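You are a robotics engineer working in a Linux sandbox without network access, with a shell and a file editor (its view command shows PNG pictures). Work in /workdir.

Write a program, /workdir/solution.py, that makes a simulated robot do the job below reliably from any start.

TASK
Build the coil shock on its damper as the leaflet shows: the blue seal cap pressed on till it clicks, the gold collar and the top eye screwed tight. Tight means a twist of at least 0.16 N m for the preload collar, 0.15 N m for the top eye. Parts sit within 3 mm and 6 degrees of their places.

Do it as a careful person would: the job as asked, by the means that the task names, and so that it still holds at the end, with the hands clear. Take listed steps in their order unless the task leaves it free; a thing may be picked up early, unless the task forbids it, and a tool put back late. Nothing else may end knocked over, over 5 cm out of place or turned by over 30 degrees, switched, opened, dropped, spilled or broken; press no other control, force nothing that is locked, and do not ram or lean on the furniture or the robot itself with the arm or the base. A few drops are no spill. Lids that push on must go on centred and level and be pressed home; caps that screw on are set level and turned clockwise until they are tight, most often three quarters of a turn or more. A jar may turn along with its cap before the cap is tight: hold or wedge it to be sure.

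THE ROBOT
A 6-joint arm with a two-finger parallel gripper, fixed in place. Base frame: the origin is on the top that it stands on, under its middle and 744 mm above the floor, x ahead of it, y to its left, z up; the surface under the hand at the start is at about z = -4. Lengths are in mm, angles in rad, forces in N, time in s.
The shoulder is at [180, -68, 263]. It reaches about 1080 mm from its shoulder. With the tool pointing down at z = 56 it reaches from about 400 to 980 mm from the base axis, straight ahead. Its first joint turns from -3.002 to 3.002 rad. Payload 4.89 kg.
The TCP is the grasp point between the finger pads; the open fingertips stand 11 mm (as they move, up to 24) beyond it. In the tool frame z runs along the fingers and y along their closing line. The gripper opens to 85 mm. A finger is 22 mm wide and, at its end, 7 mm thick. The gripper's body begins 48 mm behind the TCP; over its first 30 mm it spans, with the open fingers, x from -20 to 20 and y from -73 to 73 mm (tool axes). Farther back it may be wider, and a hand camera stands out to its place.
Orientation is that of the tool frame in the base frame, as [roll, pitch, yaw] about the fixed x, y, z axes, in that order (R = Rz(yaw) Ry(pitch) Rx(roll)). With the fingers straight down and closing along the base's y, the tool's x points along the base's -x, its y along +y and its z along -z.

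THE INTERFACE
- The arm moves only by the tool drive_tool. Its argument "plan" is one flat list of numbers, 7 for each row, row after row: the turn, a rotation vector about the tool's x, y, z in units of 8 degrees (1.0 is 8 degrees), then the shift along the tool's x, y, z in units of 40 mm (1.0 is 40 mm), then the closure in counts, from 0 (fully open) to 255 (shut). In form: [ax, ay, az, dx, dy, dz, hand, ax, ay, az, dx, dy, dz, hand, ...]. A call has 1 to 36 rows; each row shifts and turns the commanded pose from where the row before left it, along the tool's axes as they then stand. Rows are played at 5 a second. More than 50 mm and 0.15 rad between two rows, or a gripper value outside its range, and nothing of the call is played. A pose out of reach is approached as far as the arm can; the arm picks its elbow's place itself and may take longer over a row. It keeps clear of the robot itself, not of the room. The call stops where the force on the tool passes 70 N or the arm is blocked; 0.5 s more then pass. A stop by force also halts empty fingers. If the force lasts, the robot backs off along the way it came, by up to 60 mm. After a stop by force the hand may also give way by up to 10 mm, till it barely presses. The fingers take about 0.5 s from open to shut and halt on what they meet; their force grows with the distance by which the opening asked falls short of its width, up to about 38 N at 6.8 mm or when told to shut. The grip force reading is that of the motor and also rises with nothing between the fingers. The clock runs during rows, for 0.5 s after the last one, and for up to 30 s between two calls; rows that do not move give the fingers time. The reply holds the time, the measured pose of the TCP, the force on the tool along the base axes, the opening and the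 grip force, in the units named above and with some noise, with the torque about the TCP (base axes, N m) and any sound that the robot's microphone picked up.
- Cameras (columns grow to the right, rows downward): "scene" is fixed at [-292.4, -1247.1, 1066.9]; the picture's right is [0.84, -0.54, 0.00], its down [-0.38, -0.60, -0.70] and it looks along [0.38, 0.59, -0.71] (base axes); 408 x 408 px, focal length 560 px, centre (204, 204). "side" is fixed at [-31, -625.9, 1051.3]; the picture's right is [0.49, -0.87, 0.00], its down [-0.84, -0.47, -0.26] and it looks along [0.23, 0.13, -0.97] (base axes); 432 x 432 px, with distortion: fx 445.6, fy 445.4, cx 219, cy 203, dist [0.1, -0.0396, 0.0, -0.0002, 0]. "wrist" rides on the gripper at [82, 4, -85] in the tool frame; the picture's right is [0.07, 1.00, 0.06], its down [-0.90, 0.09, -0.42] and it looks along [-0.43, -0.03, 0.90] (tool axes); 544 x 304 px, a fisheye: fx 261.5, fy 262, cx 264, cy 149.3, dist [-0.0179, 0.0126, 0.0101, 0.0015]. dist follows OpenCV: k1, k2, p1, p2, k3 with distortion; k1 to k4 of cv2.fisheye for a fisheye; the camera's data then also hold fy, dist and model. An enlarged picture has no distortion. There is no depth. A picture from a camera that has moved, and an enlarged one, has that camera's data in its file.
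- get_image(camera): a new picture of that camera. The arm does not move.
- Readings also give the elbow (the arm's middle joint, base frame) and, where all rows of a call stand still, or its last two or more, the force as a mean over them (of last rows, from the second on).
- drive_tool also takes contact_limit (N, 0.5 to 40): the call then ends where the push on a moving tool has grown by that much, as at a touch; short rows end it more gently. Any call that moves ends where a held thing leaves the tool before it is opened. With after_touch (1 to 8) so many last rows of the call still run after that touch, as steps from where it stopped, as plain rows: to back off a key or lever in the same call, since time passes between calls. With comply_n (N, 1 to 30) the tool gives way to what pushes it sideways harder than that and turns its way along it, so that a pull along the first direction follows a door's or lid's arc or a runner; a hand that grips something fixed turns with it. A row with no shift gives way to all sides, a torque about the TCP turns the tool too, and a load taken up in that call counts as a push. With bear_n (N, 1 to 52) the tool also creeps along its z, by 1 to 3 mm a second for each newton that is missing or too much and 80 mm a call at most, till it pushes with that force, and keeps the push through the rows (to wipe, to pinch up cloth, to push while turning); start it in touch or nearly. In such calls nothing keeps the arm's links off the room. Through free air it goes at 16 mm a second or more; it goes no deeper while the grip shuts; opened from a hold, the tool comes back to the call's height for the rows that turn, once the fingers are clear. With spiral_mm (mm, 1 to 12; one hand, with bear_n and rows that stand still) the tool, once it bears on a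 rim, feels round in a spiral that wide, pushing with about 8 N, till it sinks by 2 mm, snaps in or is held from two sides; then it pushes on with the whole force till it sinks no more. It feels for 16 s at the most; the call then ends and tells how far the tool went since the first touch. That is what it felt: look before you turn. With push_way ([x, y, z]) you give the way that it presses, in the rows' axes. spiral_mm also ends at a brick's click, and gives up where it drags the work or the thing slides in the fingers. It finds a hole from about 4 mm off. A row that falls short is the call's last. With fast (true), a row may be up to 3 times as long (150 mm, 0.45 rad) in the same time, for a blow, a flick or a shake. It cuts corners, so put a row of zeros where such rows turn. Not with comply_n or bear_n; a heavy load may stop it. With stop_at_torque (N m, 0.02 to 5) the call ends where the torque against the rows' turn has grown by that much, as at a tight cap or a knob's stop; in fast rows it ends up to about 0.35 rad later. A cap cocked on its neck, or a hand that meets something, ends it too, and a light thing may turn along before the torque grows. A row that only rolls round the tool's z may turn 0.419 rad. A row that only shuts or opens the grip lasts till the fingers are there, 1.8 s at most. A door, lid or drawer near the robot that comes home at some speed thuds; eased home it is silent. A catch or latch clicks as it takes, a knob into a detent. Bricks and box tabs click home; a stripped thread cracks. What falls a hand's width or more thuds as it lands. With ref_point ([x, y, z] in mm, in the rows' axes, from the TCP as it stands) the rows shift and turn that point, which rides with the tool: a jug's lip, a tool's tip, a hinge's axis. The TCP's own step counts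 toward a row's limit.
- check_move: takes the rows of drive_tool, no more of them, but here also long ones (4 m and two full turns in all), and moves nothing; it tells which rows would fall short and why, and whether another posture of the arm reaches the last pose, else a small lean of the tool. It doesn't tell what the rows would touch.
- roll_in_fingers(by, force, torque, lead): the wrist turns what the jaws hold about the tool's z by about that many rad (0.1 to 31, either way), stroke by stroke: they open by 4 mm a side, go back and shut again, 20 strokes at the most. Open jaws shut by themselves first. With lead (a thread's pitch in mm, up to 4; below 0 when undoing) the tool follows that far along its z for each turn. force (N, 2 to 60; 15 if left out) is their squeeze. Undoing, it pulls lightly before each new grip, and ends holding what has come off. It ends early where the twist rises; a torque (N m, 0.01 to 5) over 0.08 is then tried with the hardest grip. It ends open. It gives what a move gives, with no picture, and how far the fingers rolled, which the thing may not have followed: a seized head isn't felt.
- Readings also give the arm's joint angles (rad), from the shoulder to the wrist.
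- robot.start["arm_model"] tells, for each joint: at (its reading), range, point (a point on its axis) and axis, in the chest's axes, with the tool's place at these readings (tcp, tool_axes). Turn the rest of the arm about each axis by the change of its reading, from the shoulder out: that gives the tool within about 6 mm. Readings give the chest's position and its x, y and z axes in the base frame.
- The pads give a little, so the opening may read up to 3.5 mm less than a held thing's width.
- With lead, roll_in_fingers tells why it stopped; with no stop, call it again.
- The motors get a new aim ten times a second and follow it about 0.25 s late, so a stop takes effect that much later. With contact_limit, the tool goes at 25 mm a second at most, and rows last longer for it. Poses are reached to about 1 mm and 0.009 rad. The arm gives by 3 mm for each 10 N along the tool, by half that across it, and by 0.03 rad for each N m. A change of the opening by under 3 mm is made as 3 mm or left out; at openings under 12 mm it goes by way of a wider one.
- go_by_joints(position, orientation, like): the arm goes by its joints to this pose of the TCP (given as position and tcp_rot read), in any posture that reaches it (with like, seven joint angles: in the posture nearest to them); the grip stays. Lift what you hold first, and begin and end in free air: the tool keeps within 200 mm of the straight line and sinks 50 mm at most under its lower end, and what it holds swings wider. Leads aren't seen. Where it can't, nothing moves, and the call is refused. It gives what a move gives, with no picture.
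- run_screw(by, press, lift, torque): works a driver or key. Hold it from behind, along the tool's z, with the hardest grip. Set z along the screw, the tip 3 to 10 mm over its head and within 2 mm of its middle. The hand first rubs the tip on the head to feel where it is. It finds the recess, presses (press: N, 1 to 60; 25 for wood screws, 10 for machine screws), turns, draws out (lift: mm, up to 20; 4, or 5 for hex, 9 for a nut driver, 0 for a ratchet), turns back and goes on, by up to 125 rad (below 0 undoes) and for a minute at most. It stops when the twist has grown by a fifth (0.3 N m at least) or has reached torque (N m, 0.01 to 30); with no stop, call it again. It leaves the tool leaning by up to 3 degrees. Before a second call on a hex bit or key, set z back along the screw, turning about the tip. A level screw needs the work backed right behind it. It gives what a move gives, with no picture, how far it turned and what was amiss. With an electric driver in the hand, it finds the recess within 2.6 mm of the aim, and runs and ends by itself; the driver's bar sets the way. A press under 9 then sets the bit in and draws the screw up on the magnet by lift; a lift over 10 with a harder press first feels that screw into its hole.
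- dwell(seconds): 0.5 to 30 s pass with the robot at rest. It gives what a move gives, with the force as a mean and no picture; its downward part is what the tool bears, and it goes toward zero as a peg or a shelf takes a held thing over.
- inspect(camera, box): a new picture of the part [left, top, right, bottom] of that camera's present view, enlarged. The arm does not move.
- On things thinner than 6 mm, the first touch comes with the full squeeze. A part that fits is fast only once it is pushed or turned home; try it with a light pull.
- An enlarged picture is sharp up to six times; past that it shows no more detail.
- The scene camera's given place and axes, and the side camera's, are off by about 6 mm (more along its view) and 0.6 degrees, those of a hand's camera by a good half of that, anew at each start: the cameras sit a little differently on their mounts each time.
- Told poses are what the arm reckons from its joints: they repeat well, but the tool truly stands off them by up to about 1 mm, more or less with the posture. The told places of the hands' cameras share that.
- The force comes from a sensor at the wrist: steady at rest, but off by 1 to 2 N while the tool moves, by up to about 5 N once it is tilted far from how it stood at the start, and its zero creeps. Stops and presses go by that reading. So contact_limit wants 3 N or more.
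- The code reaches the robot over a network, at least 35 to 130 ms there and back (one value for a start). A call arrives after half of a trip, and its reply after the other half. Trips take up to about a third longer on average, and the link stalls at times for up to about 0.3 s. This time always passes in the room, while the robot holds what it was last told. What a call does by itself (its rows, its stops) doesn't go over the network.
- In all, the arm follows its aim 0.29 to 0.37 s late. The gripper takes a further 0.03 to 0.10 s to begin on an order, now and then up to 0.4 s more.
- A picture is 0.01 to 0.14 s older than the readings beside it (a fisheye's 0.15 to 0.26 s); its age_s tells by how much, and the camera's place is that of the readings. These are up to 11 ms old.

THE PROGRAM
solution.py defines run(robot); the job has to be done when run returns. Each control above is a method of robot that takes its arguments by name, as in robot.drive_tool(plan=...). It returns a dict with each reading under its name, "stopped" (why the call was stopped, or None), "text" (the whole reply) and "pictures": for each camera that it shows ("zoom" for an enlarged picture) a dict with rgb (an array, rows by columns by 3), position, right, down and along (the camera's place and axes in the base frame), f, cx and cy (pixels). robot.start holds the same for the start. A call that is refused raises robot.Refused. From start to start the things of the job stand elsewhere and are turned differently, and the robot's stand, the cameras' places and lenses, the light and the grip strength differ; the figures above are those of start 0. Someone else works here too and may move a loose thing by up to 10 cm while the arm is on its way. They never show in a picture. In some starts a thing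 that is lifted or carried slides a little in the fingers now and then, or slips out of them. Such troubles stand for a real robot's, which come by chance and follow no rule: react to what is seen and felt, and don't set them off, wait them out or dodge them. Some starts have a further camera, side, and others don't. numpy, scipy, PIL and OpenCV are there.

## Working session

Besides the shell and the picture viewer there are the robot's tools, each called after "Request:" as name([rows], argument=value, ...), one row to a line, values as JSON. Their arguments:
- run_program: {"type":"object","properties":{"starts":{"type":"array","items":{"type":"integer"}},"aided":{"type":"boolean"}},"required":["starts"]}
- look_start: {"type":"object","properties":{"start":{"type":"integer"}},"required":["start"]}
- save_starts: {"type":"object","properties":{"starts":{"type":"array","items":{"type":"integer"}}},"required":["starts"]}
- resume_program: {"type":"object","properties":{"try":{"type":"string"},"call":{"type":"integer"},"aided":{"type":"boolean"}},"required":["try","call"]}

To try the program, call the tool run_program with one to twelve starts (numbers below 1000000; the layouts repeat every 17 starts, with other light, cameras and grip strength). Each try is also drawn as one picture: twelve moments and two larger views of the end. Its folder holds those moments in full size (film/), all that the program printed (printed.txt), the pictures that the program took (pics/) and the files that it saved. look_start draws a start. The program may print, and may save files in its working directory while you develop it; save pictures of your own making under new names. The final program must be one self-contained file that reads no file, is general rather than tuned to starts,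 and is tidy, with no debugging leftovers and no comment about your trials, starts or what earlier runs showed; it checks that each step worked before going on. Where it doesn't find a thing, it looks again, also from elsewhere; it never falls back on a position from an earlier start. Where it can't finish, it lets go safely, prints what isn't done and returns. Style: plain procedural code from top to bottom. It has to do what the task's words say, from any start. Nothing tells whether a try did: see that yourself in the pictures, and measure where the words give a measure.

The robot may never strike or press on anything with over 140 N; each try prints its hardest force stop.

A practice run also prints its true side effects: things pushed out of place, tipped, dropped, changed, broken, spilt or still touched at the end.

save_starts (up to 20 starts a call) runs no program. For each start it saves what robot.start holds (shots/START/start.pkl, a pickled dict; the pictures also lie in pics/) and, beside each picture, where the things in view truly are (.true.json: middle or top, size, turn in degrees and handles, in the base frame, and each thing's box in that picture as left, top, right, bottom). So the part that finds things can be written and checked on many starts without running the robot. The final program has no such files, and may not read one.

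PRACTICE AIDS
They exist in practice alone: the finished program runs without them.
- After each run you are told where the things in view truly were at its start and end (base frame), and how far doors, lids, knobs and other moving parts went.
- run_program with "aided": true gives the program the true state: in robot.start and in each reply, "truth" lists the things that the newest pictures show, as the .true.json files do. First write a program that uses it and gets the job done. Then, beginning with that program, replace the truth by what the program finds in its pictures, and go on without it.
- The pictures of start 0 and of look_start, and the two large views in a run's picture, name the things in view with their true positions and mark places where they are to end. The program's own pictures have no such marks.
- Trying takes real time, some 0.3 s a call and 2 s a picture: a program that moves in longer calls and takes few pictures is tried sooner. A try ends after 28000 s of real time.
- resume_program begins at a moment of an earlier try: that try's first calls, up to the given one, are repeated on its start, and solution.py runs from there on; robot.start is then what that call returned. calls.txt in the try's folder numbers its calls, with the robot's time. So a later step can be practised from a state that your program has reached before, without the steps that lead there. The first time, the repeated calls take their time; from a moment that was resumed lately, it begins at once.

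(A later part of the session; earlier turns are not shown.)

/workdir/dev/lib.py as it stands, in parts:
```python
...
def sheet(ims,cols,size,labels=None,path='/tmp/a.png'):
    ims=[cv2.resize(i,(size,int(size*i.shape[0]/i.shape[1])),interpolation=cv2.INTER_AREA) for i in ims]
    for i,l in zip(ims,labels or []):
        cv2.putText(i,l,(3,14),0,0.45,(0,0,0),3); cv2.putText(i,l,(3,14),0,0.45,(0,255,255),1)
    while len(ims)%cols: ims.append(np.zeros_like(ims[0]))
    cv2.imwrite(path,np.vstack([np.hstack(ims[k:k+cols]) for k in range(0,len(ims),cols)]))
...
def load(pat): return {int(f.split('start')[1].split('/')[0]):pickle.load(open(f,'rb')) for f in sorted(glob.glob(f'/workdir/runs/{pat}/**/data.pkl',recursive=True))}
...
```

```bash
cd /workdir; cat dev/p2_cam.py dev/p3_fit.py dev/p4_survey.py
```

```text
# ---------------------------------------------------------------- cameras

def project(pic, points):
    """Pixel places of points."""
    v = points - pic["position"]
    x, y, z = v @ pic["right"], v @ pic["down"], v @ pic["along"]
    if pic.get("model") == "fisheye":
        r = np.hypot(x, y) + 1e-9
        t = np.arctan2(r, z)
        gain = t * np.polyval([*pic["dist"][::-1], 1], t * t) / r
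    else:
        z = np.maximum(z, 1e-3)
        k1, k2 = pic.get("dist", [0, 0])[:2]
        gain = np.polyval([k2, k1, 1], np.minimum((x * x + y * y) / z ** 2, 1.2)) / z
    return np.stack([pic["cx"] + pic["f"] * x * gain, pic["cy"] + pic.get("fy", pic["f"]) * y * gain], -1)


def camera_axes(camera):
    return np.stack([camera["right"], camera["down"], camera["along"]], 1)


def carried(camera, p, R):
    """The camera's data after a turn R and a shift p."""
    return {**camera, "position": p + R @ camera["position"], **{k: R @ camera[k] for k in ("right", "down", "along")}}


def picture(job, point=None, half=None):
    """A picture from the hand's camera, enlarged to `half` mm round the point if that is given."""
    camera = carried(job.mount, job.p, job.R)
    if point is None:
        pic = job.robot.get_image(camera="wrist")["pictures"]["wrist"]
    else:
        size = np.array(camera["rgb"].shape[1::-1])
        reach = camera["f"] * np.arctan(half / np.linalg.norm(point - camera["position"]))
        reach = int(np.clip(reach, size[0] / 12, size[1] / 2))
        u, v = np.clip(project(camera, point), reach, size - reach).astype(int).tolist()
        pic = job.robot.inspect(camera="wrist", box=[u - reach, v - reach, u + reach, v + reach])["pictures"]["zoom"]
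    job.R = camera_axes(pic) @ camera_axes(job.told_mount).T
    job.R = Rotation.from_matrix(job.R).as_matrix()
    job.p = pic["position"] - job.R @ job.told_mount["position"]
    camera = carried(job.mount, job.p, job.R)
    return {**pic, **{k: camera[k] for k in ("position", "right", "down", "along")}, "hand": (job.p, job.R, job.gap)}


def look(job, point, half, distance, slant, avoid=(), skip=()):
    """Goes where the camera sees a point at a slant from above, from a side not in `avoid`, and takes a picture."""
    now = to_polar(job, job.p, job.R)[3]
    choices = []
    for farther, flatter, heading, sign in product((0, 60, 140), (0, 0.25, 0.5), np.arange(-150, 151, 30) * DEG, (-1, 1)):
        angle = sign * (slant + flatter)
        R = hand_axes(inward(job, point) + heading, max(angle + 14 * DEG, 0))
        ray = np.sin(angle) * level(inward(job, point) + heading) - np.cos(angle) * UP
        same = sum(max(0, unit(ray[:2]) @ unit(point[:2] - pic["position"][:2])) for pic in avoid)
        sight = np.linspace([*(point - 25 * ray), 20], [*(point - distance * ray), 5], 12)
        blocked = half < 100 and clearance(job, sight, [*skip, "unseen"]) < 0
        cost = abs(heading - now) + 0.5 * abs(heading) + farther / 30 + 10 * flatter + 6 * same + 10 * blocked - sign
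        choices.append((cost, point - (distance + farther) * ray - R @ job.mount["position"], R))
    for _, p, R in sorted(choices, key=lambda choice: choice[0]):
        if room(job, p, R, job.gap) > 25 and go_to(job, p, R):
            return picture(job, point, half)
    return None


def grid(centre, half, step):
    """Places on a level square round a centre."""
    ticks = np.arange(-half, half, step)
    return centre + np.stack([*np.meshgrid(ticks, ticks), np.zeros((len(ticks),) * 2)], -1)


def sample(pic, image, places):
    """The values that an image, laid out like the picture, has at places; zero outside it."""
    pixels = np.float32(project(pic, places)).reshape(-1, places.shape[-2], 2)
    return cv2.remap(image, pixels, None, cv2.INTER_LINEAR).reshape(places.shape[:-1] + image.shape[2:])

# ---------------------------------------------------------------- fitting shapes to edges

def nearest_edges(pic):
    """For each of eight directions and each pixel, the nearest edge pixel that faces that way."""
    if "edges" not in pic:
        image = cv2.GaussianBlur((pic["rgb"].astype(np.float32) / 255 + 0.03) ** 0.6, None, 1.4)
        dx, dy = (cv2.Sobel(image, cv2.CV_32F, *order) * 4000 for order in ((1, 0), (0, 1)))
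        strongest = np.hypot(dx, dy).argmax(2)[..., None]
        dx, dy = (np.take_along_axis(d, strongest, 2)[..., 0] for d in (dx, dy))
        grain = max(np.percentile(np.hypot(dx, dy), 40), 40)
        edges = cv2.Canny(dx.astype(np.int16), dy.astype(np.int16), 2.4 * grain, 4 * grain, L2gradient=True) > 0
        facing = np.arctan2(dy, dx)
        maps = []
        for k in range(8):
            mask = edges & (np.abs(np.cos(facing - k * np.pi / 8)) > np.cos(24 * DEG))
            mask[0, 0] = True
            labels = cv2.distanceTransformWithLabels(np.uint8(~mask), cv2.DIST_L2, 5, labelType=cv2.DIST_LABEL_PIXEL)[1]
            maps.append(np.argwhere(mask).astype(np.int16)[:, ::-1][labels - 1])
        pic["edges"] = np.array(maps)
    return pic["edges"]


def edge_offsets(pic, pixels, normals):
    """Steps from pixels to the nearest edges that face along their normals."""
    maps = nearest_edges(pic)
    k = np.round(np.arctan2(normals[:, 1], normals[:, 0]) * 8 / np.pi).astype(int) % 8
    at = np.clip(np.round(pixels), 0, np.array(maps.shape[2:0:-1]) - 1).astype(int)
    return maps[k, at[..., 1], at[..., 0]] - pixels


def trace(pic, points, tangents):
    """Pixels of points on an outline, its normals there, and which of them lie in the picture."""
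    pixels = project(pic, points)
    ahead = project(pic, points + 0.1 * tangents) - pixels + 1e-9
    shown = ((pixels > 2) & (pixels < np.array(pic["rgb"].shape[1::-1]) - 3)).all(1)
    return pixels, unit(ahead[:, ::-1] * [1, -1]), shown


def inside(shape, points):
    """Which points lie in the material of a shape."""
    hit = np.zeros(points.shape[:-1], bool)
    for tubes, origin, axes in shape.pieces:
        x, y, z = np.moveaxis((points - origin) @ axes, -1, 0)
        r = np.hypot(x, y)
        for bore, low, high, z0, z1 in tubes:
            hit |= (r > bore + 0.05) & (r < low + (high - low) * (z - z0) / (z1 - z0) - 0.05) & (z > z0) & (z < z1)
    if shape.coil:
        radius, wire, turns, heights = shape.coil
        x, y, z = np.moveaxis(points, -1, 0)
        phase = np.arctan2(y, x) / (2 * np.pi)
        nearest = phase + np.round(np.interp(z, heights, turns) - phase)
        off = z - np.interp(nearest, turns, heights, np.inf, np.inf)
        hit |= np.hypot(np.hypot(x, y) - radius, off) < wire - 0.2
    return hit


def hidden(shape, points, eye):
    """Which points a shape hides from a place, all in the shape's frame."""
    rays = points[:, None] + unit(eye - points)[:, None] * np.r_[0.3, 0.8, 1.5:24:1, 25:90:2][:, None]
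    return inside(shape, rays).any(1)


def outline(shape, eye):
    """Points and tangents on the edges of a shape that can be seen from a place, all in the shape's frame."""
    curves = [np.linspace([*a, *unit(b - a)], [*b, *unit(b - a)], 20) for a, b in np.array(shape.lines)]
    for tubes, origin, axes in shape.pieces:
        x, y, _ = (eye - origin) @ axes
        bores = [(tube[0], z) for tube in tubes for z in tube[3:] if tube[0] > 0]
        rims = {rim for _, low, high, z0, z1 in tubes for rim in ((low, z0), (high, z1))}
        own = []
        for radius, z in sorted(rims | {rim for rim in bores if bores.count(rim) == 1}):
            a = np.linspace(0, 2 * np.pi, int(24 + 2 * radius), endpoint=False)
            own.append(np.stack([radius * np.cos(a), radius * np.sin(a), z + 0 * a, -np.sin(a), np.cos(a), 0 * a], 1))
        for _, low, high, z0, z1 in tubes:
            for side in (-1, 1) if np.hypot(x, y) > 1.5 * low else ():
                out = level(np.arctan2(y, x) + side * np.arccos(low / np.hypot(x, y)))
                a, b = low * out + z0 * UP, high * out + z1 * UP
                count = int((z1 - z0) / 2 * np.hypot(x, y) / np.linalg.norm(eye - origin))
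                own.append(np.linspace([*a, *unit(b - a)], [*b, *unit(b - a)], count + 2)[1:-1])
        own = np.vstack(own)
        curves.append(np.hstack([origin + own[:, :3] @ axes.T, own[:, 3:] @ axes.T]))
    if shape.coil:
        radius, wire, turns, heights = shape.coil
        a = 2 * np.pi * np.linspace(turns[0], turns[-1], 240)
        core = np.stack([radius * np.cos(a), radius * np.sin(a), np.interp(a / (2 * np.pi), turns, heights)], 1)
        along = unit(np.gradient(core, axis=0))
        curves += [np.hstack([core + side * wire * unit(np.cross(along, eye - core)), along]) for side in (-1, 1)]
    points, tangents = np.hsplit(np.vstack(curves), 2)
    seen = ~hidden(shape, points, eye)
    return points[seen], tangents[seen]


def behind_fingers(pic, points):
    """Which points the fingers hide in a picture from the hand."""
    if "hand" not in pic:
        return np.zeros(len(points), bool)
    p, R, gap = pic["hand"]
    rays = np.linspace(points, pic["position"], 80)
    x, y, z = np.moveaxis((rays - p) @ R, -1, 0)
    back, out = tip_reach(gap) - z, np.abs(y) - gap / 2
    return ((np.abs(x) < 12) & (back > -1) & (out > -0.7) & (out < 9 + back / 3)).any(0)


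def seen_outline(pic, shape, centre, axes, scale):
    """The outline of a placed shape, less what the fingers and the picture's upright `covers` hide."""
    points, tangents = outline(shape, (pic["position"] - centre) @ axes / scale)
    points, tangents = centre + scale * points @ axes.T, tangents @ axes.T
    free = ~behind_fingers(pic, points)
    for cover, origin in pic.get("covers", ()):
        free &= ~hidden(cover, (points - origin) / scale, (pic["position"] - origin) / scale)
    return points[free], tangents[free]


def edge_step(views, pivot, freedom, blur):
    """One least-squares step that moves outlines onto edges about `blur` pixels away at most.

    views holds (picture, points, tangents). freedom is the expected size of the step's shift (3),
    turn (3) and growth (1) about the pivot. Gives the step and the share of points that have an edge.
    """
    rows, wanted, matches = [np.eye(7)], [np.zeros(7)], [[0.0]]
    for pic, points, tangents in views:
        pixels, normals, shown = trace(pic, points, tangents)
        offsets = edge_offsets(pic, pixels, normals)
        match = np.exp(-(offsets ** 2).sum(1) / (2 * blur ** 2)) * shown
        ways = [*np.eye(3), *(np.cross(axis, points - pivot) for axis in np.eye(3)), points - pivot]
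        slopes = np.stack([((project(pic, points + 1e-3 * way) - pixels) * normals).sum(1) for way in ways], 1) * 1e3
        weight = np.sqrt(match) / blur
        rows.append(slopes * freedom * weight[:, None])
        wanted.append((offsets * normals).sum(1) * weight)
        matches.append(match[shown])
    step = np.linalg.lstsq(np.vstack(rows), np.concatenate(wanted), rcond=None)[0] * freedom
    return step, np.concatenate(matches).mean()


def fit(pics, shape, centre, axes, scale, freedom, blur=10):
    """Moves a shape from a first guess till its outline lies on the pictures' edges."""
    for blur in np.r_[np.geomspace(blur, 1.8, 9), 1.8, 1.8]:
        views = [(pic, *seen_outline(pic, shape, centre, axes, scale)) for pic in pics]
        step, score = edge_step(views, centre, np.array(freedom), blur)
        centre, axes, scale = centre + step[:3], turn(step[3:6]) @ axes, scale * (1 + step[6])
    return SimpleNamespace(centre=centre, axes=axes, scale=scale, score=score)


def scan(pic, shape, centre, axes, scale, reach, ways):
    """The best of a grid of places up to `reach` mm from a guess along two ways, and its score."""
    points, tangents = seen_outline(pic, shape, centre, axes, scale)
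    if len(points) < 10:
        return 0.0, centre
    pixels, normals, _ = trace(pic, points, tangents)
    gain = pic["f"] / np.median((points - pic["position"]) @ pic["along"])
    ticks = np.linspace(-reach, reach, 25 if reach > 1 else 1 if reach == 0 else 5)
    shifts = np.stack(np.meshgrid(ticks, ticks), -1).reshape(-1, 2) @ ways
    offsets = edge_offsets(pic, project(pic, points + shifts[:, None]), normals)
    scores = np.exp(-(offsets ** 2).sum(2) / (2 * max(gain * reach / 14, 2.5) ** 2)).mean(1)
    return scores.max(), centre + shifts[scores.argmax()]


def locate(pics, shape, guesses, scale, reach, freedom, keep=4):
    """The best fit from the most promising of several guesses (centre, axes), searched in the first picture."""
    ways = camera_axes(pics[0]).T[:2] if freedom[2] else np.eye(3)[:2]
    starts = sorted(((*scan(pics[0], shape, centre, axes, scale, reach, ways), axes) for centre, axes in guesses),
                    key=lambda start: -start[0])
    return max((fit(pics, shape, centre, axes, scale, freedom) for _, centre, axes in starts[:keep]),
               key=lambda found: found.score)


# ---------------------------------------------------------------- finding the damper and the leaflet

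def whiteness(pic):
    """From -1 to 1 for each pixel: how much it looks like paper."""
    paper = cv2.morphologyEx(pic["rgb"].min(2), cv2.MORPH_CLOSE, np.ones((5, 5)))
    return np.float32(np.clip((paper / np.percentile(paper, 98) - 0.7) * 5, -1, 1))


def green_spots(job, pic):
    """Places in a picture that may be the damper's green stand, as (doubt, place)."""
    places = grid(job.arm.base * [1, 1, 0] + (job.table + 12) * UP, 1000, 4)
    hue, saturation, value = cv2.split(cv2.cvtColor(sample(pic, np.float32(pic["rgb"]) / 255, places), cv2.COLOR_RGB2HSV))
    green = np.uint8((hue > 95) & (hue < 185) & (saturation > 0.16) & (value > 0.1))
    green = cv2.morphologyEx(green, cv2.MORPH_OPEN, np.ones((3, 3)))
    on_paper = sample(pic, whiteness(pic), places) > 0.5
    count, labels = cv2.connectedComponents(cv2.morphologyEx(green, cv2.MORPH_CLOSE, np.ones((11, 11))))
    spots = []
    for label in range(1, count):
        blob = labels == label
        (u, v), sides, _ = cv2.minAreaRect(np.argwhere(blob)[:, ::-1])
        border = (cv2.dilate(np.uint8(blob), np.ones((15, 15))) > 0) & ~blob
        doubt = np.abs(np.log(4 * (np.sort(sides) + 1) / [98, 128])).sum() + on_paper[border].mean()
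        doubt += max(0, np.median(hue[blob]) - 160) / 20
        if doubt < 1.3:
            spots.append((doubt, places[int(v), int(u)] - 12 * UP))
    return sorted(spots, key=lambda spot: spot[0])


def overview(job, point, headings=(0,)):
    """Wide pictures from high above a point, or from as near to that as the arm gets."""
    out = (point - job.arm.base) * [1, 1, 0]
    place = point - out + unit(out) * np.clip(np.linalg.norm(out), 420, 700)
    place[2] = job.table + 460
    pics = []
    for heading in headings:
        R = hand_axes(inward(job, point) + heading * DEG, 22 * DEG)
        if go_to(job, place - R @ job.mount["position"], R):
            pics.append(picture(job))
    return pics


def find_leaflet(job, pics):
    """The middle of the leaflet's lower edge and the way that it leans: a straight step from table to paper."""
    heading, distance, along = np.meshgrid(np.arange(0, 360, 2) * DEG, np.arange(110, 420, 5.0), np.arange(-420, 421, 20.0),
                                           indexing="ij")
    x, y = distance * np.cos(heading) - along * np.sin(heading), distance * np.sin(heading) + along * np.cos(heading)
    places = job.damper + np.stack([x, y, 0 * x], -1)
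    votes = np.array([sample(pic, whiteness(pic), places) for pic in pics])
    paper = np.where(votes.max(0) > 0, votes.max(0), votes.min(0))
    step = np.minimum(np.minimum(paper[:, 9:-7], paper[:, 16:] + 1), -np.maximum(paper[:, 7:-9], paper[:, :-16]))
    score = uniform_filter1d(np.maximum(step, 0), int(LEAFLET_WIDTH / 20), mode="constant")
    i, j, k = np.unravel_index(score.argmax(), score.shape)
    return (places[i, j + 8, k, :2], level(heading[i, j, k])[:2]) if score.max() > 0.25 else None


def measure_damper(job, near):
    """Foot and scale of the damper from pictures taken round it; None if it is not there."""
    pics, rays, scale = [], [], 1.03
    for heading in inward(job, near) + np.array([0, 65, -65, 115, -115]) * DEG:
        R = hand_axes(heading, 60 * DEG)
        if len(pics) == 3 or not go_to(job, near + 190 * UP - 100 * level(heading), R):
            continue
        if job.mount is job.told_mount:
            calibrate_camera(job)
        pic = picture(job, near + 140 * UP, 70)
        guesses = [(near + depth * unit(near + 140 * UP - pic["position"]), np.eye(3)) for depth in range(-30, 31, 10)]
        found = locate([pic], DAMPER, guesses, scale, 24, [3, 3, 3, 0, 0, 0, 0])
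        if found.score > 0.5:
            pics.append(pic)
            rays.append(found.centre - pic["position"])
    if len(pics) < 2:
        return None
    rows = np.vstack([np.c_[np.eye(3), -ray] for ray in rays])
    *foot, stretch = np.linalg.lstsq(rows, np.concatenate([pic["position"] for pic in pics]), rcond=None)[0]
    found = fit(pics, DAMPER, np.array(foot), np.eye(3), scale * stretch, [2, 2, 2, 0, 0, 0, 0.02])
    return found if found.score > 0.4 else None
```

```bash
cd /workdir; cat dev/p5_measure.py dev/p6_pick.py dev/p7_build.py
```

```text
# ---------------------------------------------------------------- measuring from close by

def pad_shape(gap):
    """The straight edges of the finger pads that face the hand's camera, in the tool frame."""
    shape, tip = lathe(), tip_reach(gap)
    for s in (-1, 1):
        face, seam, back = s * (gap / 2 + np.array([0.14, 1.68, 6.77]))
        shape.lines += [[[x, y, tip - 35], [x, y, tip - 6]] for x, y in ((11, seam), (11, back), (-11, face))]
        shape.lines += [[[11, seam + s / 2, tip - 37.5], [11, back - s / 2, tip - 37.5]], [[-6, face, tip], [6, face, tip]]]
    return shape


def calibrate_camera(job):
    """Corrects the hand camera's told place by where it sees the open fingers; true if they were found."""
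    shape, pics = pad_shape(job.gap), []
    for y, half in ((0, 75), (-44, 30), (44, 30)):
        pic = picture(job, job.p + job.R @ [5, y, tip_reach(job.gap) - 18], half)
        del pic["hand"]
        pics.append(carried(pic, -job.R.T @ job.p, job.R.T))
    guesses = [(depth * unit(job.mount["position"]), np.eye(3)) for depth in range(-16, 17, 2)]
    rough = locate(pics[:1], shape, guesses, 1, 12, [3, 3, 3, 0.003, 0.003, 0.003, 0])
    found = fit(pics[1:], shape, rough.centre, rough.axes, 1, [2, 2, 2, 0.002, 0.002, 0.002, 0])
    if found.score > 0.6:
        job.mount = carried(job.mount, -found.axes.T @ found.centre, found.axes.T)
    return found.score > 0.6


def postures(part, usual):
    """Axes in which a loose part may rest: the usual ones, or those after a tumble."""
    def spins(count, span=2 * np.pi):
        return [turn(UP * span * k / count) for k in range(count)]
    over = turn([0, np.pi / 2, 0])
    if part is EYE:
        rests = [turn([0, 98 * DEG, 0]), turn([0, 111 * DEG, 0]), turn([0, 85 * DEG, 0]) @ turn(UP * np.pi / 2)]
        if not usual:
            rests = [np.eye(3), turn([0, 78 * DEG, 0]), *(over @ turn(UP * a * DEG) for a in (-60, -25, 25, 60))]
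        return [spin @ rest for spin in spins(24) for rest in rests]
    if part is SPRING:
        return spins(12) if usual else [spin @ over @ roll for spin in spins(18, np.pi) for roll in spins(4)]
    leaning = [np.eye(3)] + [spin @ turn([0, a * DEG, 0]) for a in (13, 26) for spin in spins(8)]
    if usual:
        return leaning[:1] if part is SLEEVE else leaning
    return [spin @ over for spin in spins(24)] + [axes @ over @ over for axes in leaning if not part.reversible]


def depth_below(job, part, axes):
    """How far a part reaches below its origin."""
    rise = axes[2, 2]
    return job.scale * (part.radius * np.sqrt(max(0, 1 - rise ** 2)) - min(end * rise for end in part.ends))


def mark(job, part, centre, axes):
    """Notes where a loose part is, so that the hand keeps clear of it."""
    job.places[part.name] = centre
    points = centre + job.scale * np.outer(np.linspace(*part.ends, 4), axes[:, 2])
    radius = job.scale * part.radius
    job.posts[part.name] = [[x, y, radius, z + radius * np.hypot(*axes[:2, 2])] for x, y, z in points]


def recognise(job, part, pic, near):
    """The best fit of a loose part in a picture, close to the line of sight through `near`."""
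    ray, best = near - pic["position"], None
    for usual in (True, False):
        guesses = []
        for axes in postures(part, usual):
            for floor in (0, BOARD, 2 * BOARD) if axes[2, 2] > 0.99 else (BOARD / 2,):
                height = job.table + floor + depth_below(job, part, axes)
                guesses.append((near + ray * (height - near[2]) / ray[2], axes))
        found = locate([pic], part.shape, guesses, job.scale, 14, [3, 3, 3, 0.1, 0.1, 0.1, 0], keep=5)
        if best is None or found.score > best.score + 0.05:
            best = found
        if best.score > 0.65:
            break
    if part.reversible and best.axes[2, 2] < 0:
        best.axes = best.axes @ np.diag([1, -1, -1])
    if best.axes[2, 2] > np.cos(6 * DEG):
        best.axes = turn(np.cross(best.axes[:, 2], UP)) @ best.axes
    return best


def on_damper(job, height):
    return job.damper + job.scale * height * UP


def stack_covers(job):
    return [(part.shape, on_damper(job, part.rest)) for part in job.done]


def mark_damper(job, foot):
    job.damper = foot
    radii_tops = [(76, 17), (5, ROD_TOP), (22, 52), (15, HEAD_TOP)]
    radii_tops += [(part.radius, part.rest + part.ends[1]) for part in job.done]
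    posts = [[*foot[:2], job.scale * radius, foot[2] + job.scale * top] for radius, top in radii_tops]
    job.posts.update(stand=posts[:1], rod=posts[1:2], stack=posts[2:])


def sight_rod(job):
    """Corrects the damper's place by a picture of its rod; false if the rod is not there."""
    pic = picture(job, on_damper(job, ROD_TOP - 4), 22)
    pic["covers"] = stack_covers(job)
    found = locate([pic], ROD_TIP, [(job.damper, np.eye(3))], job.scale, 6, [2, 2, 0, 0, 0, 0, 0])
    if found.score > 0.4:
        mark_damper(job, found.centre)
    return found.score > 0.4


def sight_held(job, part, held):
    """The part's centre and axes in the tool frame, from a picture; None if it is not in the fingers."""
    pic = picture(job, job.p + job.R @ held.centre, job.scale * np.hypot(part.radius, part.ends[0]) + 8)
    pic = {**carried(pic, -job.R.T @ job.p, job.R.T), "hand": (np.zeros(3), np.eye(3), job.gap)}
    found = locate([pic], part.shape, [(held.centre, held.axes)], job.scale, 3, [1, 1, 1, 0, 0, 0, 0])
    for swings, reach in (((-5, 0, 5), 3), ((0, -9, 9, -18, 18, -30, 30), 12)):
        spins = (0, -0.35, 0.35) if part is SPRING else (0,)
        guesses = [(held.centre, turn([0, a * DEG, 0]) @ held.axes @ turn(UP * b)) for a in swings for b in spins]
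        shifted = locate([pic], part.shape, guesses, job.scale, reach, [1, 1, 1, 0.02, 0.05, 0.02, 0])
        if shifted.score > found.score + 0.04:
            found = shifted
        if found.score > 0.55:
            break
    return found if found.score > 0.3 else None

# ---------------------------------------------------------------- picking up

def pad_point(down, gap, depth):
    """The point midway across the pads, in the tool frame, that is `depth` above their lowest corner."""
    lean = np.arctan2(abs(down[0]), down[2]) + 1e-6
    sin, cos = np.sin(lean), np.cos(lean)
    ahead = (min(depth * cos / sin, (22 - depth * sin) / cos) - min(depth * sin / cos, 14)) / 2
    x = -11 + depth * sin + ahead * cos
    return np.array([x if down[0] <= 0 else -x, 0, tip_reach(gap) - depth * cos + ahead * sin])


def grip_pose(job, part, found, spin, lean):
    """Tool pose and width for taking a loose part, with the hand spun and leaned against its axis."""
    R = found.axes @ hand_axes(spin, lean)
    width = 2 * job.scale * part.hold[0]
    target = found.centre + job.scale * part.hold[1] * found.axes[:, 2]
    if abs(found.axes[2, 2]) > 0.7:
        down = -np.sign(found.axes[2, 2]) * found.axes[:, 2]
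        under = -1.5 if part is SEAT else part.ends[0]
        free = job.scale * (part.hold[1] - under)
        if part is not SEAT:
            free = max(free, target[2] - job.table - BOARD - 2 - width * abs(R[2, 1]) / 2)
    else:
        down = -UP
        free = job.scale * part.radius
        if part is EYE and abs(np.sin(spin)) < 0.5:
            free = job.scale * 7.1
        elif part is EYE:
            width = job.scale * 14.9
    depth = min(free - 0.8, 4.0 if part.ends[1] < 2 else 6.0 if part.ends[1] < 6 else 11.0)
    return target - R @ pad_point(down @ R, width, depth), R, width


def lowest_fingertip(p, R, gap):
    return min((p + R @ [x, y, tip_reach(gap)])[2] for x in (-11, 11) for y in (-gap / 2 - 7, gap / 2 + 7))


def grip_choices(job, part, found):
    """Ways to take a loose part that leave room for the hand, best first, as (end, spin, lean)."""
    upright = found.axes[2, 2] > 0.7
    ends = [np.eye(3)] + [np.diag([1, -1, -1])] * (part.reversible and not upright)
    choices = []
    for end in ends:
        seen = SimpleNamespace(centre=found.centre, axes=found.axes @ end)
        level_spin = np.arctan2(seen.axes[2, 1], seen.axes[2, 0])
        spins = np.arange(4) * np.pi / 2 if part is EYE else level_spin + np.arange(24) * np.pi / 12
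        leans = part.leans if upright or part is EYE else np.array([57, 65, 50, 75, 85]) * DEG
        for rank, lean in enumerate(leans):
            for spin in spins:
                p, R, width = grip_pose(job, part, seen, spin, lean)
                if R[2, 2] > -0.3 or abs(R[2, 1]) > 0.4 or lowest_fingertip(p, R, width) < job.table - 1.5:
                    continue
                space = min(room(job, p + rise * UP, R, gap, [part.name])
                            for rise, gap in ((0, width), (0, width + OPEN_BY), (HOVER, width + OPEN_BY)))
                heading = to_polar(job, p, R)[3]
                if space > 1.5:
                    cost = 0.6 * rank + 12 / min(space, 15) + 0.4 * abs(heading) + 12 * abs(R[2, 1])
                    choices.append((cost, end, spin, lean))
    return [choice[1:] for choice in sorted(choices, key=lambda choice: choice[0])]


def pick_up(job, part, found, first):
    """Takes a part that was seen in the picture `first`; gives its pose in the tool frame, or None."""
    for end, spin, lean in grip_choices(job, part, found):
        axes = found.axes @ end
        p, R, width = grip_pose(job, part, SimpleNamespace(centre=found.centre, axes=axes), spin, lean)
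        if go_to(job, p + HOVER * UP, R, [(p - 3 * UP, R)]):
            break
    else:
        raise Stuck(f"there is no room to take the {part.name}")
    pic = picture(job, found.centre, job.scale * np.hypot(part.radius, part.ends[0]) + 10)
    near = locate([pic], part.shape, [(found.centre, axes)], job.scale, 5, [2, 2, 2, 0, 0, 0, 0])
    if near.score < 0.3 or np.linalg.norm(near.centre - found.centre) > 6:
        return None
    sway = 0.05 if axes[2, 2] < 0.999 else 0
    both = fit([first, pic], part.shape, near.centre, axes, job.scale, [2, 2, 2, sway, sway, sway, 0])
    found = fit([pic], part.shape, both.centre, both.axes, job.scale, [2, 2, 0, 0, 0, 0, 0], blur=6)
    p, R, width = grip_pose(job, part, found, spin, lean)

    set_gap(job, width + OPEN_BY)
    trim(job, np.zeros(3), p + HOVER * UP, R)
    arrived = shift(job, (6 - HOVER) * UP, 5, contact_limit=5)
    if arrived:
        trim(job, np.zeros(3), p + 4 * UP, R)
        shift(job, (p[2] - job.p[2]) * UP, 2, contact_limit=4)
    if job.p[2] > p[2] + 2:
        shift(job, HOVER * UP)
        return None
    set_gap(job, width - 9)
    if not width - 6 < job.gap < width + 3:
        set_gap(job, width + OPEN_BY)
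        shift(job, HOVER * UP)
        return None
    held = SimpleNamespace(centre=(found.centre - job.p) @ job.R * [1, 0, 1], axes=job.R.T @ found.axes)
    shift(job, 12 * UP, 4)
    shift(job, (HOVER - 12) * UP)
    del job.posts[part.name]
    return held


def set_load(job, part, held):
    points = held.centre + job.scale * np.outer(np.linspace(*part.ends, 3), held.axes[:, 2])
    job.load = [[*point, job.scale * part.radius] for point in points]



# ---------------------------------------------------------------- building

def upright(held, heading):
    """Tool axes that hold a part's axis upright."""
    axis = held.axes[:, 2]
    R = hand_axes(heading, np.arctan2(axis[0], -axis[2]))
    return turn(np.cross(R @ axis, UP)) @ R


def hand_heading(job):
    return np.arctan2(job.R[0, 1], -job.R[1, 1])


def height_of(job, point):
    """Nominal height on the damper of a point of the tool frame."""
    return (job.p + job.R @ point - job.damper)[2] / job.scale


def lower_end(job, part, held):
    return held.centre + job.scale * part.ends[0] * held.axes[:, 2]


def carry_to_rod(job, part, held):
    """Brings a held part upright to just short of the rod's tip, on a side from which it can be lowered."""
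    for heading in inward(job, job.damper) + np.array([0, 30, -30, 60, -60, 90, -90, 120, -120]) * DEG:
        R = upright(held, heading)
        end = on_damper(job, part.rest) - R @ held.centre
        job.load = []
        free = room(job, end, R, job.gap + OPEN_BY, ["stack", "rod"]) > 8
        set_load(job, part, held)
        beside = on_damper(job, ROD_TOP) + 14 * UP - (job.scale * part.radius + 18) * level(heading)
        if free and go_to(job, beside - R @ lower_end(job, part, held), R, [(end, R)]):
            return
    raise Stuck(f"there is no way to the damper with the {part.name}")


def sink(job, point, height, step, limit=3):
    """Lowers a point of the tool frame to a nominal height; false if the tool touched something first."""
    drop = (height_of(job, point) - height) * job.scale
    return drop < 0 or shift(job, -drop * UP, step, contact_limit=limit)


def lower_onto_rod(job, part, held):
    """Threads a held part onto the rod and lowers it over each ledge; true if it has got to its seat."""
    R, end = upright(held, hand_heading(job)), lower_end(job, part, held)
    seat = part.rest + part.ends[0]
    trim(job, end, on_damper(job, ROD_TOP + 8), R)
    for ledge in (*part.ledges, seat + 2):
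        if height_of(job, end) > ledge + 2 and sink(job, end, ledge + 4, 4, 5):
            trim(job, end, on_damper(job, ledge + 2.5), R)
        for attempt in range(3):
            if sink(job, end, ledge - 4, 0.6) or height_of(job, end) < seat + 4.5:
                break
            print('    caught',ledge,job.p+job.R@end-job.damper)
            play(job, [(job.p, job.R)] * 2, bear_n=4 + 2 * attempt, spiral_mm=2 + attempt, push_way=(-UP @ job.R).tolist())
            print('    spiral',job.p+job.R@end-job.damper,extra(job.reply))
        else:
            return False
    return height_of(job, end) < seat + 4.5


def press_home(job, part, forces):
    """Presses on top of a part with a fingertip each side of the rod; true if it clicked."""
    gap = job.scale * 2 * part.shape.pieces[0][0][-1][0] + 3
    corner, top = np.array([-11, 0, tip_reach(gap)]), part.rest + part.ends[1]
    set_gap(job, gap + 16)
    R = hand_axes(hand_heading(job), 40 * DEG)
    trim(job, corner, on_damper(job, top + 20) - 30 * R[:, 2], R)
    trim(job, corner, on_damper(job, top + 10), R)
    set_gap(job, gap)
    sink(job, corner, top - 3, 1)
    print('   touch',job.p+job.R@corner-job.damper,job.gap,extra(job.reply))
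    for force in forces:
        play(job, [(job.p, job.R)] * 4, bear_n=force, push_way=(-UP @ job.R).tolist())
        print('   press',force,job.p+job.R@corner-job.damper,extra(job.reply),true(job,part.name,'shock damper'))
        if "click" in job.reply["text"]:
            break
    clicked = "click" in job.reply["text"]
    shift(job, 25 * UP, 5)
    return clicked


def let_go(job):
    """Opens the fingers and draws the hand back from the damper."""
    job.load = []
    set_gap(job, job.gap + OPEN_BY)
    shift(job, 10 * UP - 70 * job.R[:, 2])


def swing(job, angle, pitch=0.0):
    """Poses that turn the hand round the damper's axis by an angle, or by as much of it as there is room for."""
    poses = []
    for a in np.linspace(0, angle, int(abs(angle) / 0.1) + 2)[1:]:
        spin = turn(a * UP)
        pose = job.damper + spin @ (job.p - job.damper) + pitch * a / (2 * np.pi) * UP, spin @ job.R
        if room(job, *pose, job.gap, ["stack", "rod"]) < 6:
            break
        poses.append(pose)
    while poses and shortfall(job, poses):
        del poses[-2:]
    return poses
```

```bash
cd /workdir; cat dev/t_common.py dev/t_collect.py dev/lib.py
```

```text
import pickle
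np.set_printoptions(precision=2,suppress=True,linewidth=170)
_locate=locate
NPIC=[0]
def dump(pic,shape,f,tag):
    img=pic['rgb'][...,::-1].copy()
    for u,v in project(pic,seen_outline(pic,shape,f.centre,f.axes,f.scale)[0]): cv2.circle(img,(int(u*16),int(v*16)),18,(0,255,0),-1,cv2.LINE_AA,4)
    NPIC[0]+=1; cv2.imwrite(f'fit{NPIC[0]:03d}_{tag}_{f.score:.2f}.jpg',img)
def locate(pics,shape,*a,**k):
    import sys
    f=_locate(pics,shape,*a,**k); dump(pics[0],shape,f,sys._getframe(1).f_code.co_name); return f
def save(job,tag):
    d={k:v for k,v in vars(job).items() if k!='robot'}
    print('SAVE',tag,'t',job.reply['t']); pickle.dump(d,open(f'job_{tag}.pkl','wb'))
def restore(robot,path):
    import glob
    job=SimpleNamespace(robot=robot,**pickle.load(open(glob.glob(path,recursive=True)[0],'rb'))); feel(job); return job
def extra(r): return {k:v for k,v in r.items() if k not in('text','t','position','tcp_rot','joint angles','elbow','chest position','chest axes','truth','pictures',"joints allow a turn about the tool's z of") and v is not None}
def true(job,*names):
    T={t['name']:t for t in job.robot.get_image(camera='wrist')['truth']}
    return [(n,T[n]['centre'],T[n]['yaw'],T[n]['tilt']) for n in names if n in T]
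def begin(robot):
    job = SimpleNamespace(robot=robot, arm=read_arm(robot.start), closure=0.0, posts={}, places={}, done=[], leaflet=None, table=-4.0, load=[])
    note(job, robot.start)
    job.mount = job.told_mount = carried(robot.start["pictures"]["wrist"], -job.R.T @ job.p, job.R.T)
    T={t['name']:t for t in robot.start['truth']}
    D=np.array(T['shock damper']['centre']); D[2]=job.table=T['shock damper']['foot_top_z'][0]
    job.scale=T['shock damper']['size'][2]/185; mark_damper(job,D)
    back=level(-12*DEG)[:2]; job.leaflet=(np.array([567,-488])-97*back,back,210)
    for part in PARTS: mark(job,part,np.array(T[part.name]['centre']),np.eye(3))
    h=inward(job,D); assert go_to(job,D+205*UP-70*level(h),hand_axes(h,55*DEG))
    print('cal',calibrate_camera(job),job.mount['position'])
    print('rod',sight_rod(job),job.damper)
    return job
def take(job,part):
    c=job.places[part.name]
    pic=look(job,c,job.scale*np.hypot(part.radius,part.ends[0])+22,190+part.ends[1],28*DEG,skip=[part.name])
    f=recognise(job,part,pic,c); print(part.name,'seen',f.centre,f.axes[:,2],round(f.score,2))
    held=pick_up(job,part,f,pic); print('  held',held and held.centre,job.gap,job.reply['grasp_force'])
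    set_load(job,part,held); return held
def head(job): return round(to_polar(job,job.p,job.R)[3]/DEG,1)
def sight_seated(job,part):
    pic=picture(job,on_damper(job,part.rest),job.scale*np.hypot(part.radius,part.ends[0])+12)
    pic['covers']=[(DAMPER,job.damper)]+stack_covers(job)
    g=locate([pic],part.shape,[(on_damper(job,part.rest+z),job.R@job.held.axes) for z in range(-8,12,1)],job.scale,1,[0.1,0.1,2,0.03,0.03,0.03,0])
    print('  seated',part.name,(g.centre-job.damper)/job.scale,g.axes[:,2],round(g.score,2))
def place(job,part):
    held=take(job,part); carry_to_rod(job,part,held)
    h2=sight_held(job,part,held); print('  in hand',h2.centre,h2.centre-held.centre,Rotation.from_matrix(h2.axes@held.axes.T).as_rotvec()/DEG,round(h2.score,2),'lean',to_polar(job,job.p,job.R)[5]/DEG)
    job.held=held=h2; print('  rod',sight_rod(job),job.damper)
    F0,M0=feel(job)
    print('  ',true(job,part.name)); ok=lower_onto_rod(job,part,held); z=height_of(job,held.centre); e=extra(job.reply); F,M=feel(job)
    print('  landed',ok,round(z,2),'rest',part.rest,job.p+job.R@held.centre-job.damper,F-F0,e.get('sound'),true(job,'shock damper',part.name))
    save(job,part.name.replace(' ','_'))
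    return held

def slim(p): return {k:v for k,v in p.items() if k!='edges'}
def run(robot):
    job = SimpleNamespace(robot=robot, arm=read_arm(robot.start), closure=0.0, posts={}, places={}, done=[], leaflet=None, table=-4.0, load=[], scale=1.1)
    note(job, robot.start)
    job.mount = job.told_mount = carried(robot.start["pictures"]["wrist"], -job.R.T @ job.p, job.R.T)
    T={t['name']:t for t in robot.start['truth']}
    def upd(): T.update({t['name']:t for t in robot.get_image(camera='wrist')['truth']})
    out={'truth':T,'tiles':[],'close':{},'fixed':robot.start['pictures'],'arm':job.arm}
    near=min((s for p in robot.start['pictures'].values() for s in green_spots(job,p)),key=lambda s:s[0])[1]
    shift(job,max(0,340-job.p[2])*UP,35)
    pics=overview(job,near,(-60,0,60)); out['over']=pics; upd()
    near=min((s for p in pics for s in green_spots(job,p)),key=lambda s:s[0])[1]
    mark_damper(job,near); job.leaflet=find_leaflet(job,pics)
    D=np.array(T['shock damper']['centre']); D[2]=T['shock damper']['foot_top_z'][0]
    L=T.get('shock leaflet')
    if L:
        b=level(np.radians(L['yaw']+90))[:2]; b*=np.sign(b@(np.array(L['centre'])-D)[:2]); f=np.array(L['centre'][:2])-96.5*b
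        if job.leaflet: foot,back=job.leaflet; print('leaflet err',round((foot-f)@b),round((foot-f)@[-b[1],b[0]]),round(np.degrees(np.arcsin(b[0]*back[1]-b[1]*back[0]))))
        else: print('no leaflet')
        job.leaflet=(f,b)
    job.posts['unseen']=[[0,0,2000,job.table+100]]
    f=measure_damper(job,near); print('near err',near-D,'damper',f and (f.centre-D,round(f.scale*185-T['shock damper']['size'][2],1),round(f.score,2)),job.mount['position']-job.told_mount['position'])
    job.scale=T['shock damper']['size'][2]/185; job.table=D[2]; mark_damper(job,D)
    foot,back=job.leaflet; v=np.r_[back,0]; u=np.cross(UP,v)
    for a,b in ((-330,-120),(-330,110),(-120,110),(-120,-120),(120,-120),(120,110),(330,110),(330,-120)):
        c=D+a*u+b*v+15*UP; p=look(job,c,175,400,12*DEG)
        if p is None: print('no tile',a,b)
        else: out['tiles'].append((c,p))
    upd(); del job.posts['unseen']
    for part in PARTS:
        if part.name in T: t=T[part.name]; job.posts[part.name]=[[*t['centre'][:2],t['size'][0]/2+(25 if t['tilt']>45 else 0),t['foot_top_z'][1]]]
    for part in sorted([p for p in PARTS if p.name in T],key=lambda p:-np.dot(T[p.name]['centre'],u)):
        c=np.array(T[part.name]['centre'])
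        out['close'][part.name]=look(job,c,job.scale*np.hypot(part.radius,part.ends[0])+22,190+part.ends[1],28*DEG,skip=[part.name])
    out['job']={k:v for k,v in vars(job).items() if k!='robot'}
    pickle.dump(out,open('data.pkl','wb'))
import glob, pickle
for _f in sorted(glob.glob('/workdir/dev/p[0-9]*_*.py')): exec(compile(open(_f).read(),_f,'exec'))
np.set_printoptions(precision=2,suppress=True,linewidth=170)
def draw(pic,pts,img=None,col=(0,255,0),edges=False):
    img=pic['rgb'][...,::-1].copy() if img is None else img
    if edges:
        m=nearest_edges(pic).reshape(-1,2); img[m[:,1],m[:,0]]=(255,0,255)
    for u,v in project(pic,pts): cv2.circle(img,(int(round(u*16)),int(round(v*16))),22,col,-1,cv2.LINE_AA,4)
    return img
def sheet(ims,cols,size,labels=None,path='/tmp/a.png'):
    ims=[cv2.resize(i,(size,int(size*i.shape[0]/i.shape[1])),interpolation=cv2.INTER_AREA) for i in ims]
    for i,l in zip(ims,labels or []):
        cv2.putText(i,l,(3,14),0,0.45,(0,0,0),3); cv2.putText(i,l,(3,14),0,0.45,(0,255,255),1)
    while len(ims)%cols: ims.append(np.zeros_like(ims[0]))
    cv2.imwrite(path,np.vstack([np.hstack(ims[k:k+cols]) for k in range(0,len(ims),cols)]))
def lathe(*tubes): return SimpleNamespace(pieces=[(tubes,np.zeros(3),np.eye(3))],coil=None,lines=[])

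def load(pat): return {int(f.split('start')[1].split('/')[0]):pickle.load(open(f,'rb')) for f in sorted(glob.glob(f'/workdir/runs/{pat}/**/data.pkl',recursive=True))}
def icp(fn,x,sig,blurs):
    """fn(x, frozen) -> list of (pic, points, tangents)"""
    x=np.array(x,float); x0=x.copy(); sig=np.array(sig,float)
    for blur in blurs:
        V=fn(x); dV=[fn(x+1e-3*sig*e) for e in np.eye(len(x))]
        A=[np.eye(len(x))]; b=[(x0-x)/sig]; M=[]
        for i,(pic,P,Tn) in enumerate(V):
            px,n,sh=trace(pic,P,Tn); o=edge_offsets(pic,px,n); m=np.exp(-(o**2).sum(1)/2/blur**2)*sh; w=np.sqrt(m)/blur
            J=np.stack([((project(pic,d[i][1])-px)*n).sum(1)*1e3 for d in dV],1)
            A.append(J*w[:,None]); b.append((o*n).sum(1)*w); M.append(m[sh])
        x+=sig*np.linalg.lstsq(np.vstack(A),np.concatenate(b),rcond=None)[0]
    return x,np.concatenate(M).mean()
```

```bash
cd /workdir; cat > dev/v1.py <<'E'
exec(open('/workdir/dev/lib.py').read())
import sys
D=load('025_*')
for s in map(int,sys.argv[1:]):
    d=D[s]; print(s,d['job']['table'],d['job']['damper'],d['tiles'][0][1]['rgb'].shape, d['tiles'][0][1]['f'])
    for n,t in d['truth'].items(): print('  ',n,t['centre'],t['size'],t['tilt'])
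sheet([p['rgb'][...,::-1].copy() for s in map(int,sys.argv[1:]) for c,p in D[s]['tiles']],4,400)
E
python3 dev/v1.py 21 31
```

```text
21 -7.0 [291. 554.  -7.] (544, 544, 3) 553.5
   shock damper [291.0, 554.0, 91.0] [126.0, 94.0, 196.0] 0
   thrust washer [160.0, 337.0, 13.0] [50.0, 48.0, 2.0] 24
   spring seat [120.0, 779.0, 14.0] [50.0, 48.0, 9.0] 0
   bump washer [264.0, 846.0, 14.0] [26.0, 26.0, 2.0] 0
   bump stop [221.0, 232.0, 11.0] [27.0, 27.0, 19.0] 0
   dust sleeve [109.0, 654.0, 25.0] [36.0, 34.0, 65.0] 0
   coil spring [307.0, 157.0, 36.0] [51.0, 51.0, 85.0] 0
   spring retainer [265.0, 362.0, 6.0] [50.0, 48.0, 9.0] 0
   rebound ring [210.0, 771.0, 6.0] [29.0, 29.0, 9.0] 0
   preload collar [213.0, 853.0, 7.0] [52.0, 52.0, 12.0] 0
   seal cap [360.0, 371.0, 3.0] [29.0, 28.0, 10.0] 20
   top eye [328.0, 752.0, 11.0] [26.0, 22.0, 38.0] 98
   shock leaflet [-48.0, 412.0, 126.0] [420.0, 193.0, 265.0] 0
   collar board [210.0, 769.0, 5.0] [189.0, 241.0, 23.0] 0
   spring board [234.0, 312.0, 5.0] [189.0, 241.0, 23.0] 0
31 -9.0 [ 136. -519.   -9.] (544, 544, 3) 539.0
   shock damper [136.0, -519.0, 87.0] [123.0, 92.0, 191.0] 0
   thrust washer [294.0, -379.0, 13.0] [49.0, 47.0, 2.0] 0
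   spring seat [60.0, -819.0, 4.0] [49.0, 47.0, 9.0] 0
   bump washer [70.0, -767.0, 13.0] [26.0, 26.0, 2.0] 0
   bump stop [145.0, -324.0, 9.0] [27.0, 27.0, 18.0] 0
   dust sleeve [200.0, -627.0, 31.0] [35.0, 34.0, 63.0] 0
   coil spring [238.0, -227.0, 41.0] [50.0, 50.0, 83.0] 0
   spring retainer [223.0, -408.0, 4.0] [49.0, 47.0, 9.0] 0
   rebound ring [54.0, -685.0, 4.0] [29.0, 29.0, 9.0] 0
   preload collar [245.0, -777.0, 13.0] [51.0, 51.0, 11.0] 0
   seal cap [341.0, -239.0, 5.0] [29.0, 27.0, 10.0] 0
   top eye [129.0, -830.0, 6.0] [26.0, 22.0, 37.0] 113
   spring board [220.0, -312.0, 3.0] [213.0, 265.0, 24.0] 0
   collar board [163.0, -719.0, 3.0] [213.0, 265.0, 24.0] 0
   shock leaflet [526.0, -532.0, 124.0] [420.0, 193.0, 265.0] 0Traceback (most recent call last):
  File "/workdir/dev/v1.py", line 6, in <module>
    for n,t in d['truth'].items(): print('  ',n,t['centre'],t['size'],t['tilt'])
                                                            ~^^^^^^^^
KeyError: 'size'
```

View /tmp/a.png

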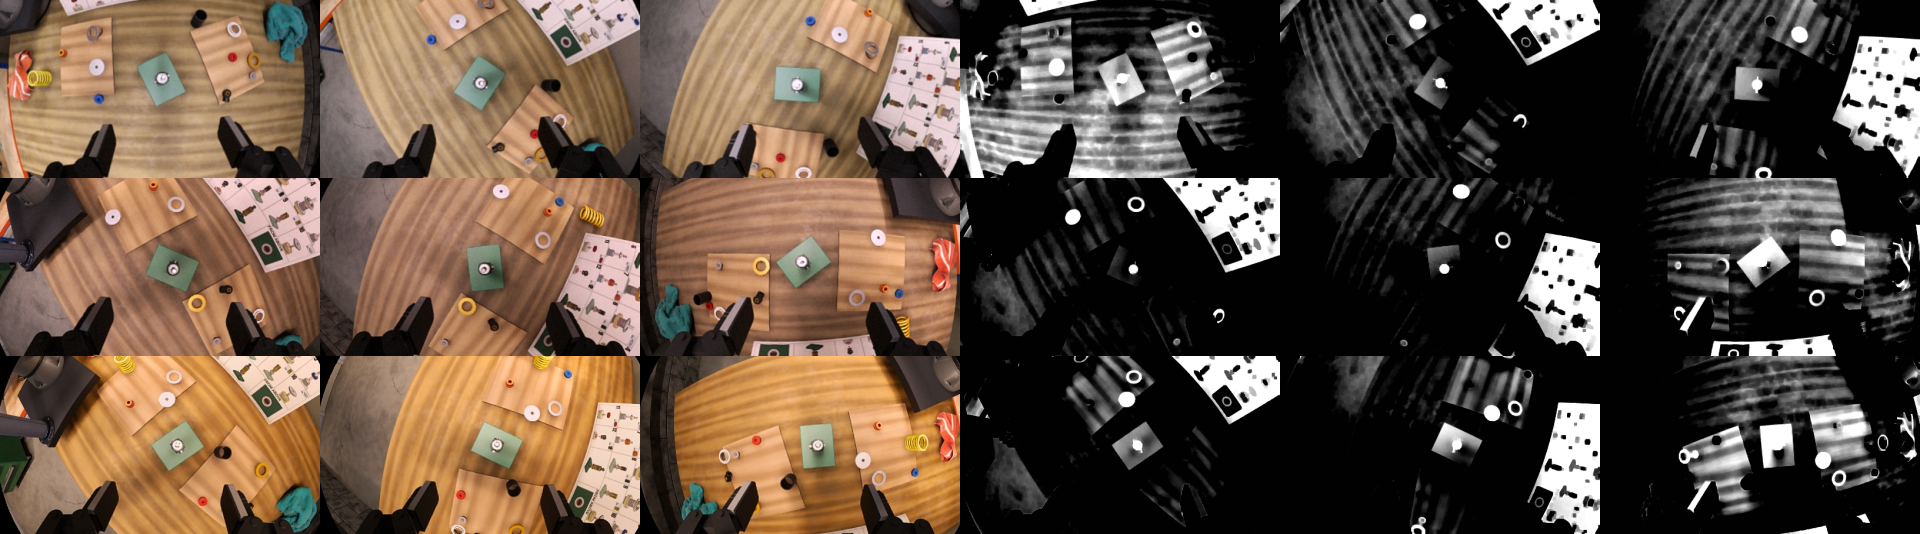

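```bash
cd /workdir; cat > dev/v1.py <<'E'
exec(open('/workdir/dev/lib.py').read())
import sys
D=load('025_*')
sheet([p['rgb'][...,::-1].copy() for s in map(int,sys.argv[1:]) for c,p in D[s]['tiles']],4,400)
E
python3 dev/v1.py 21 31
```

```text
(no output)
```

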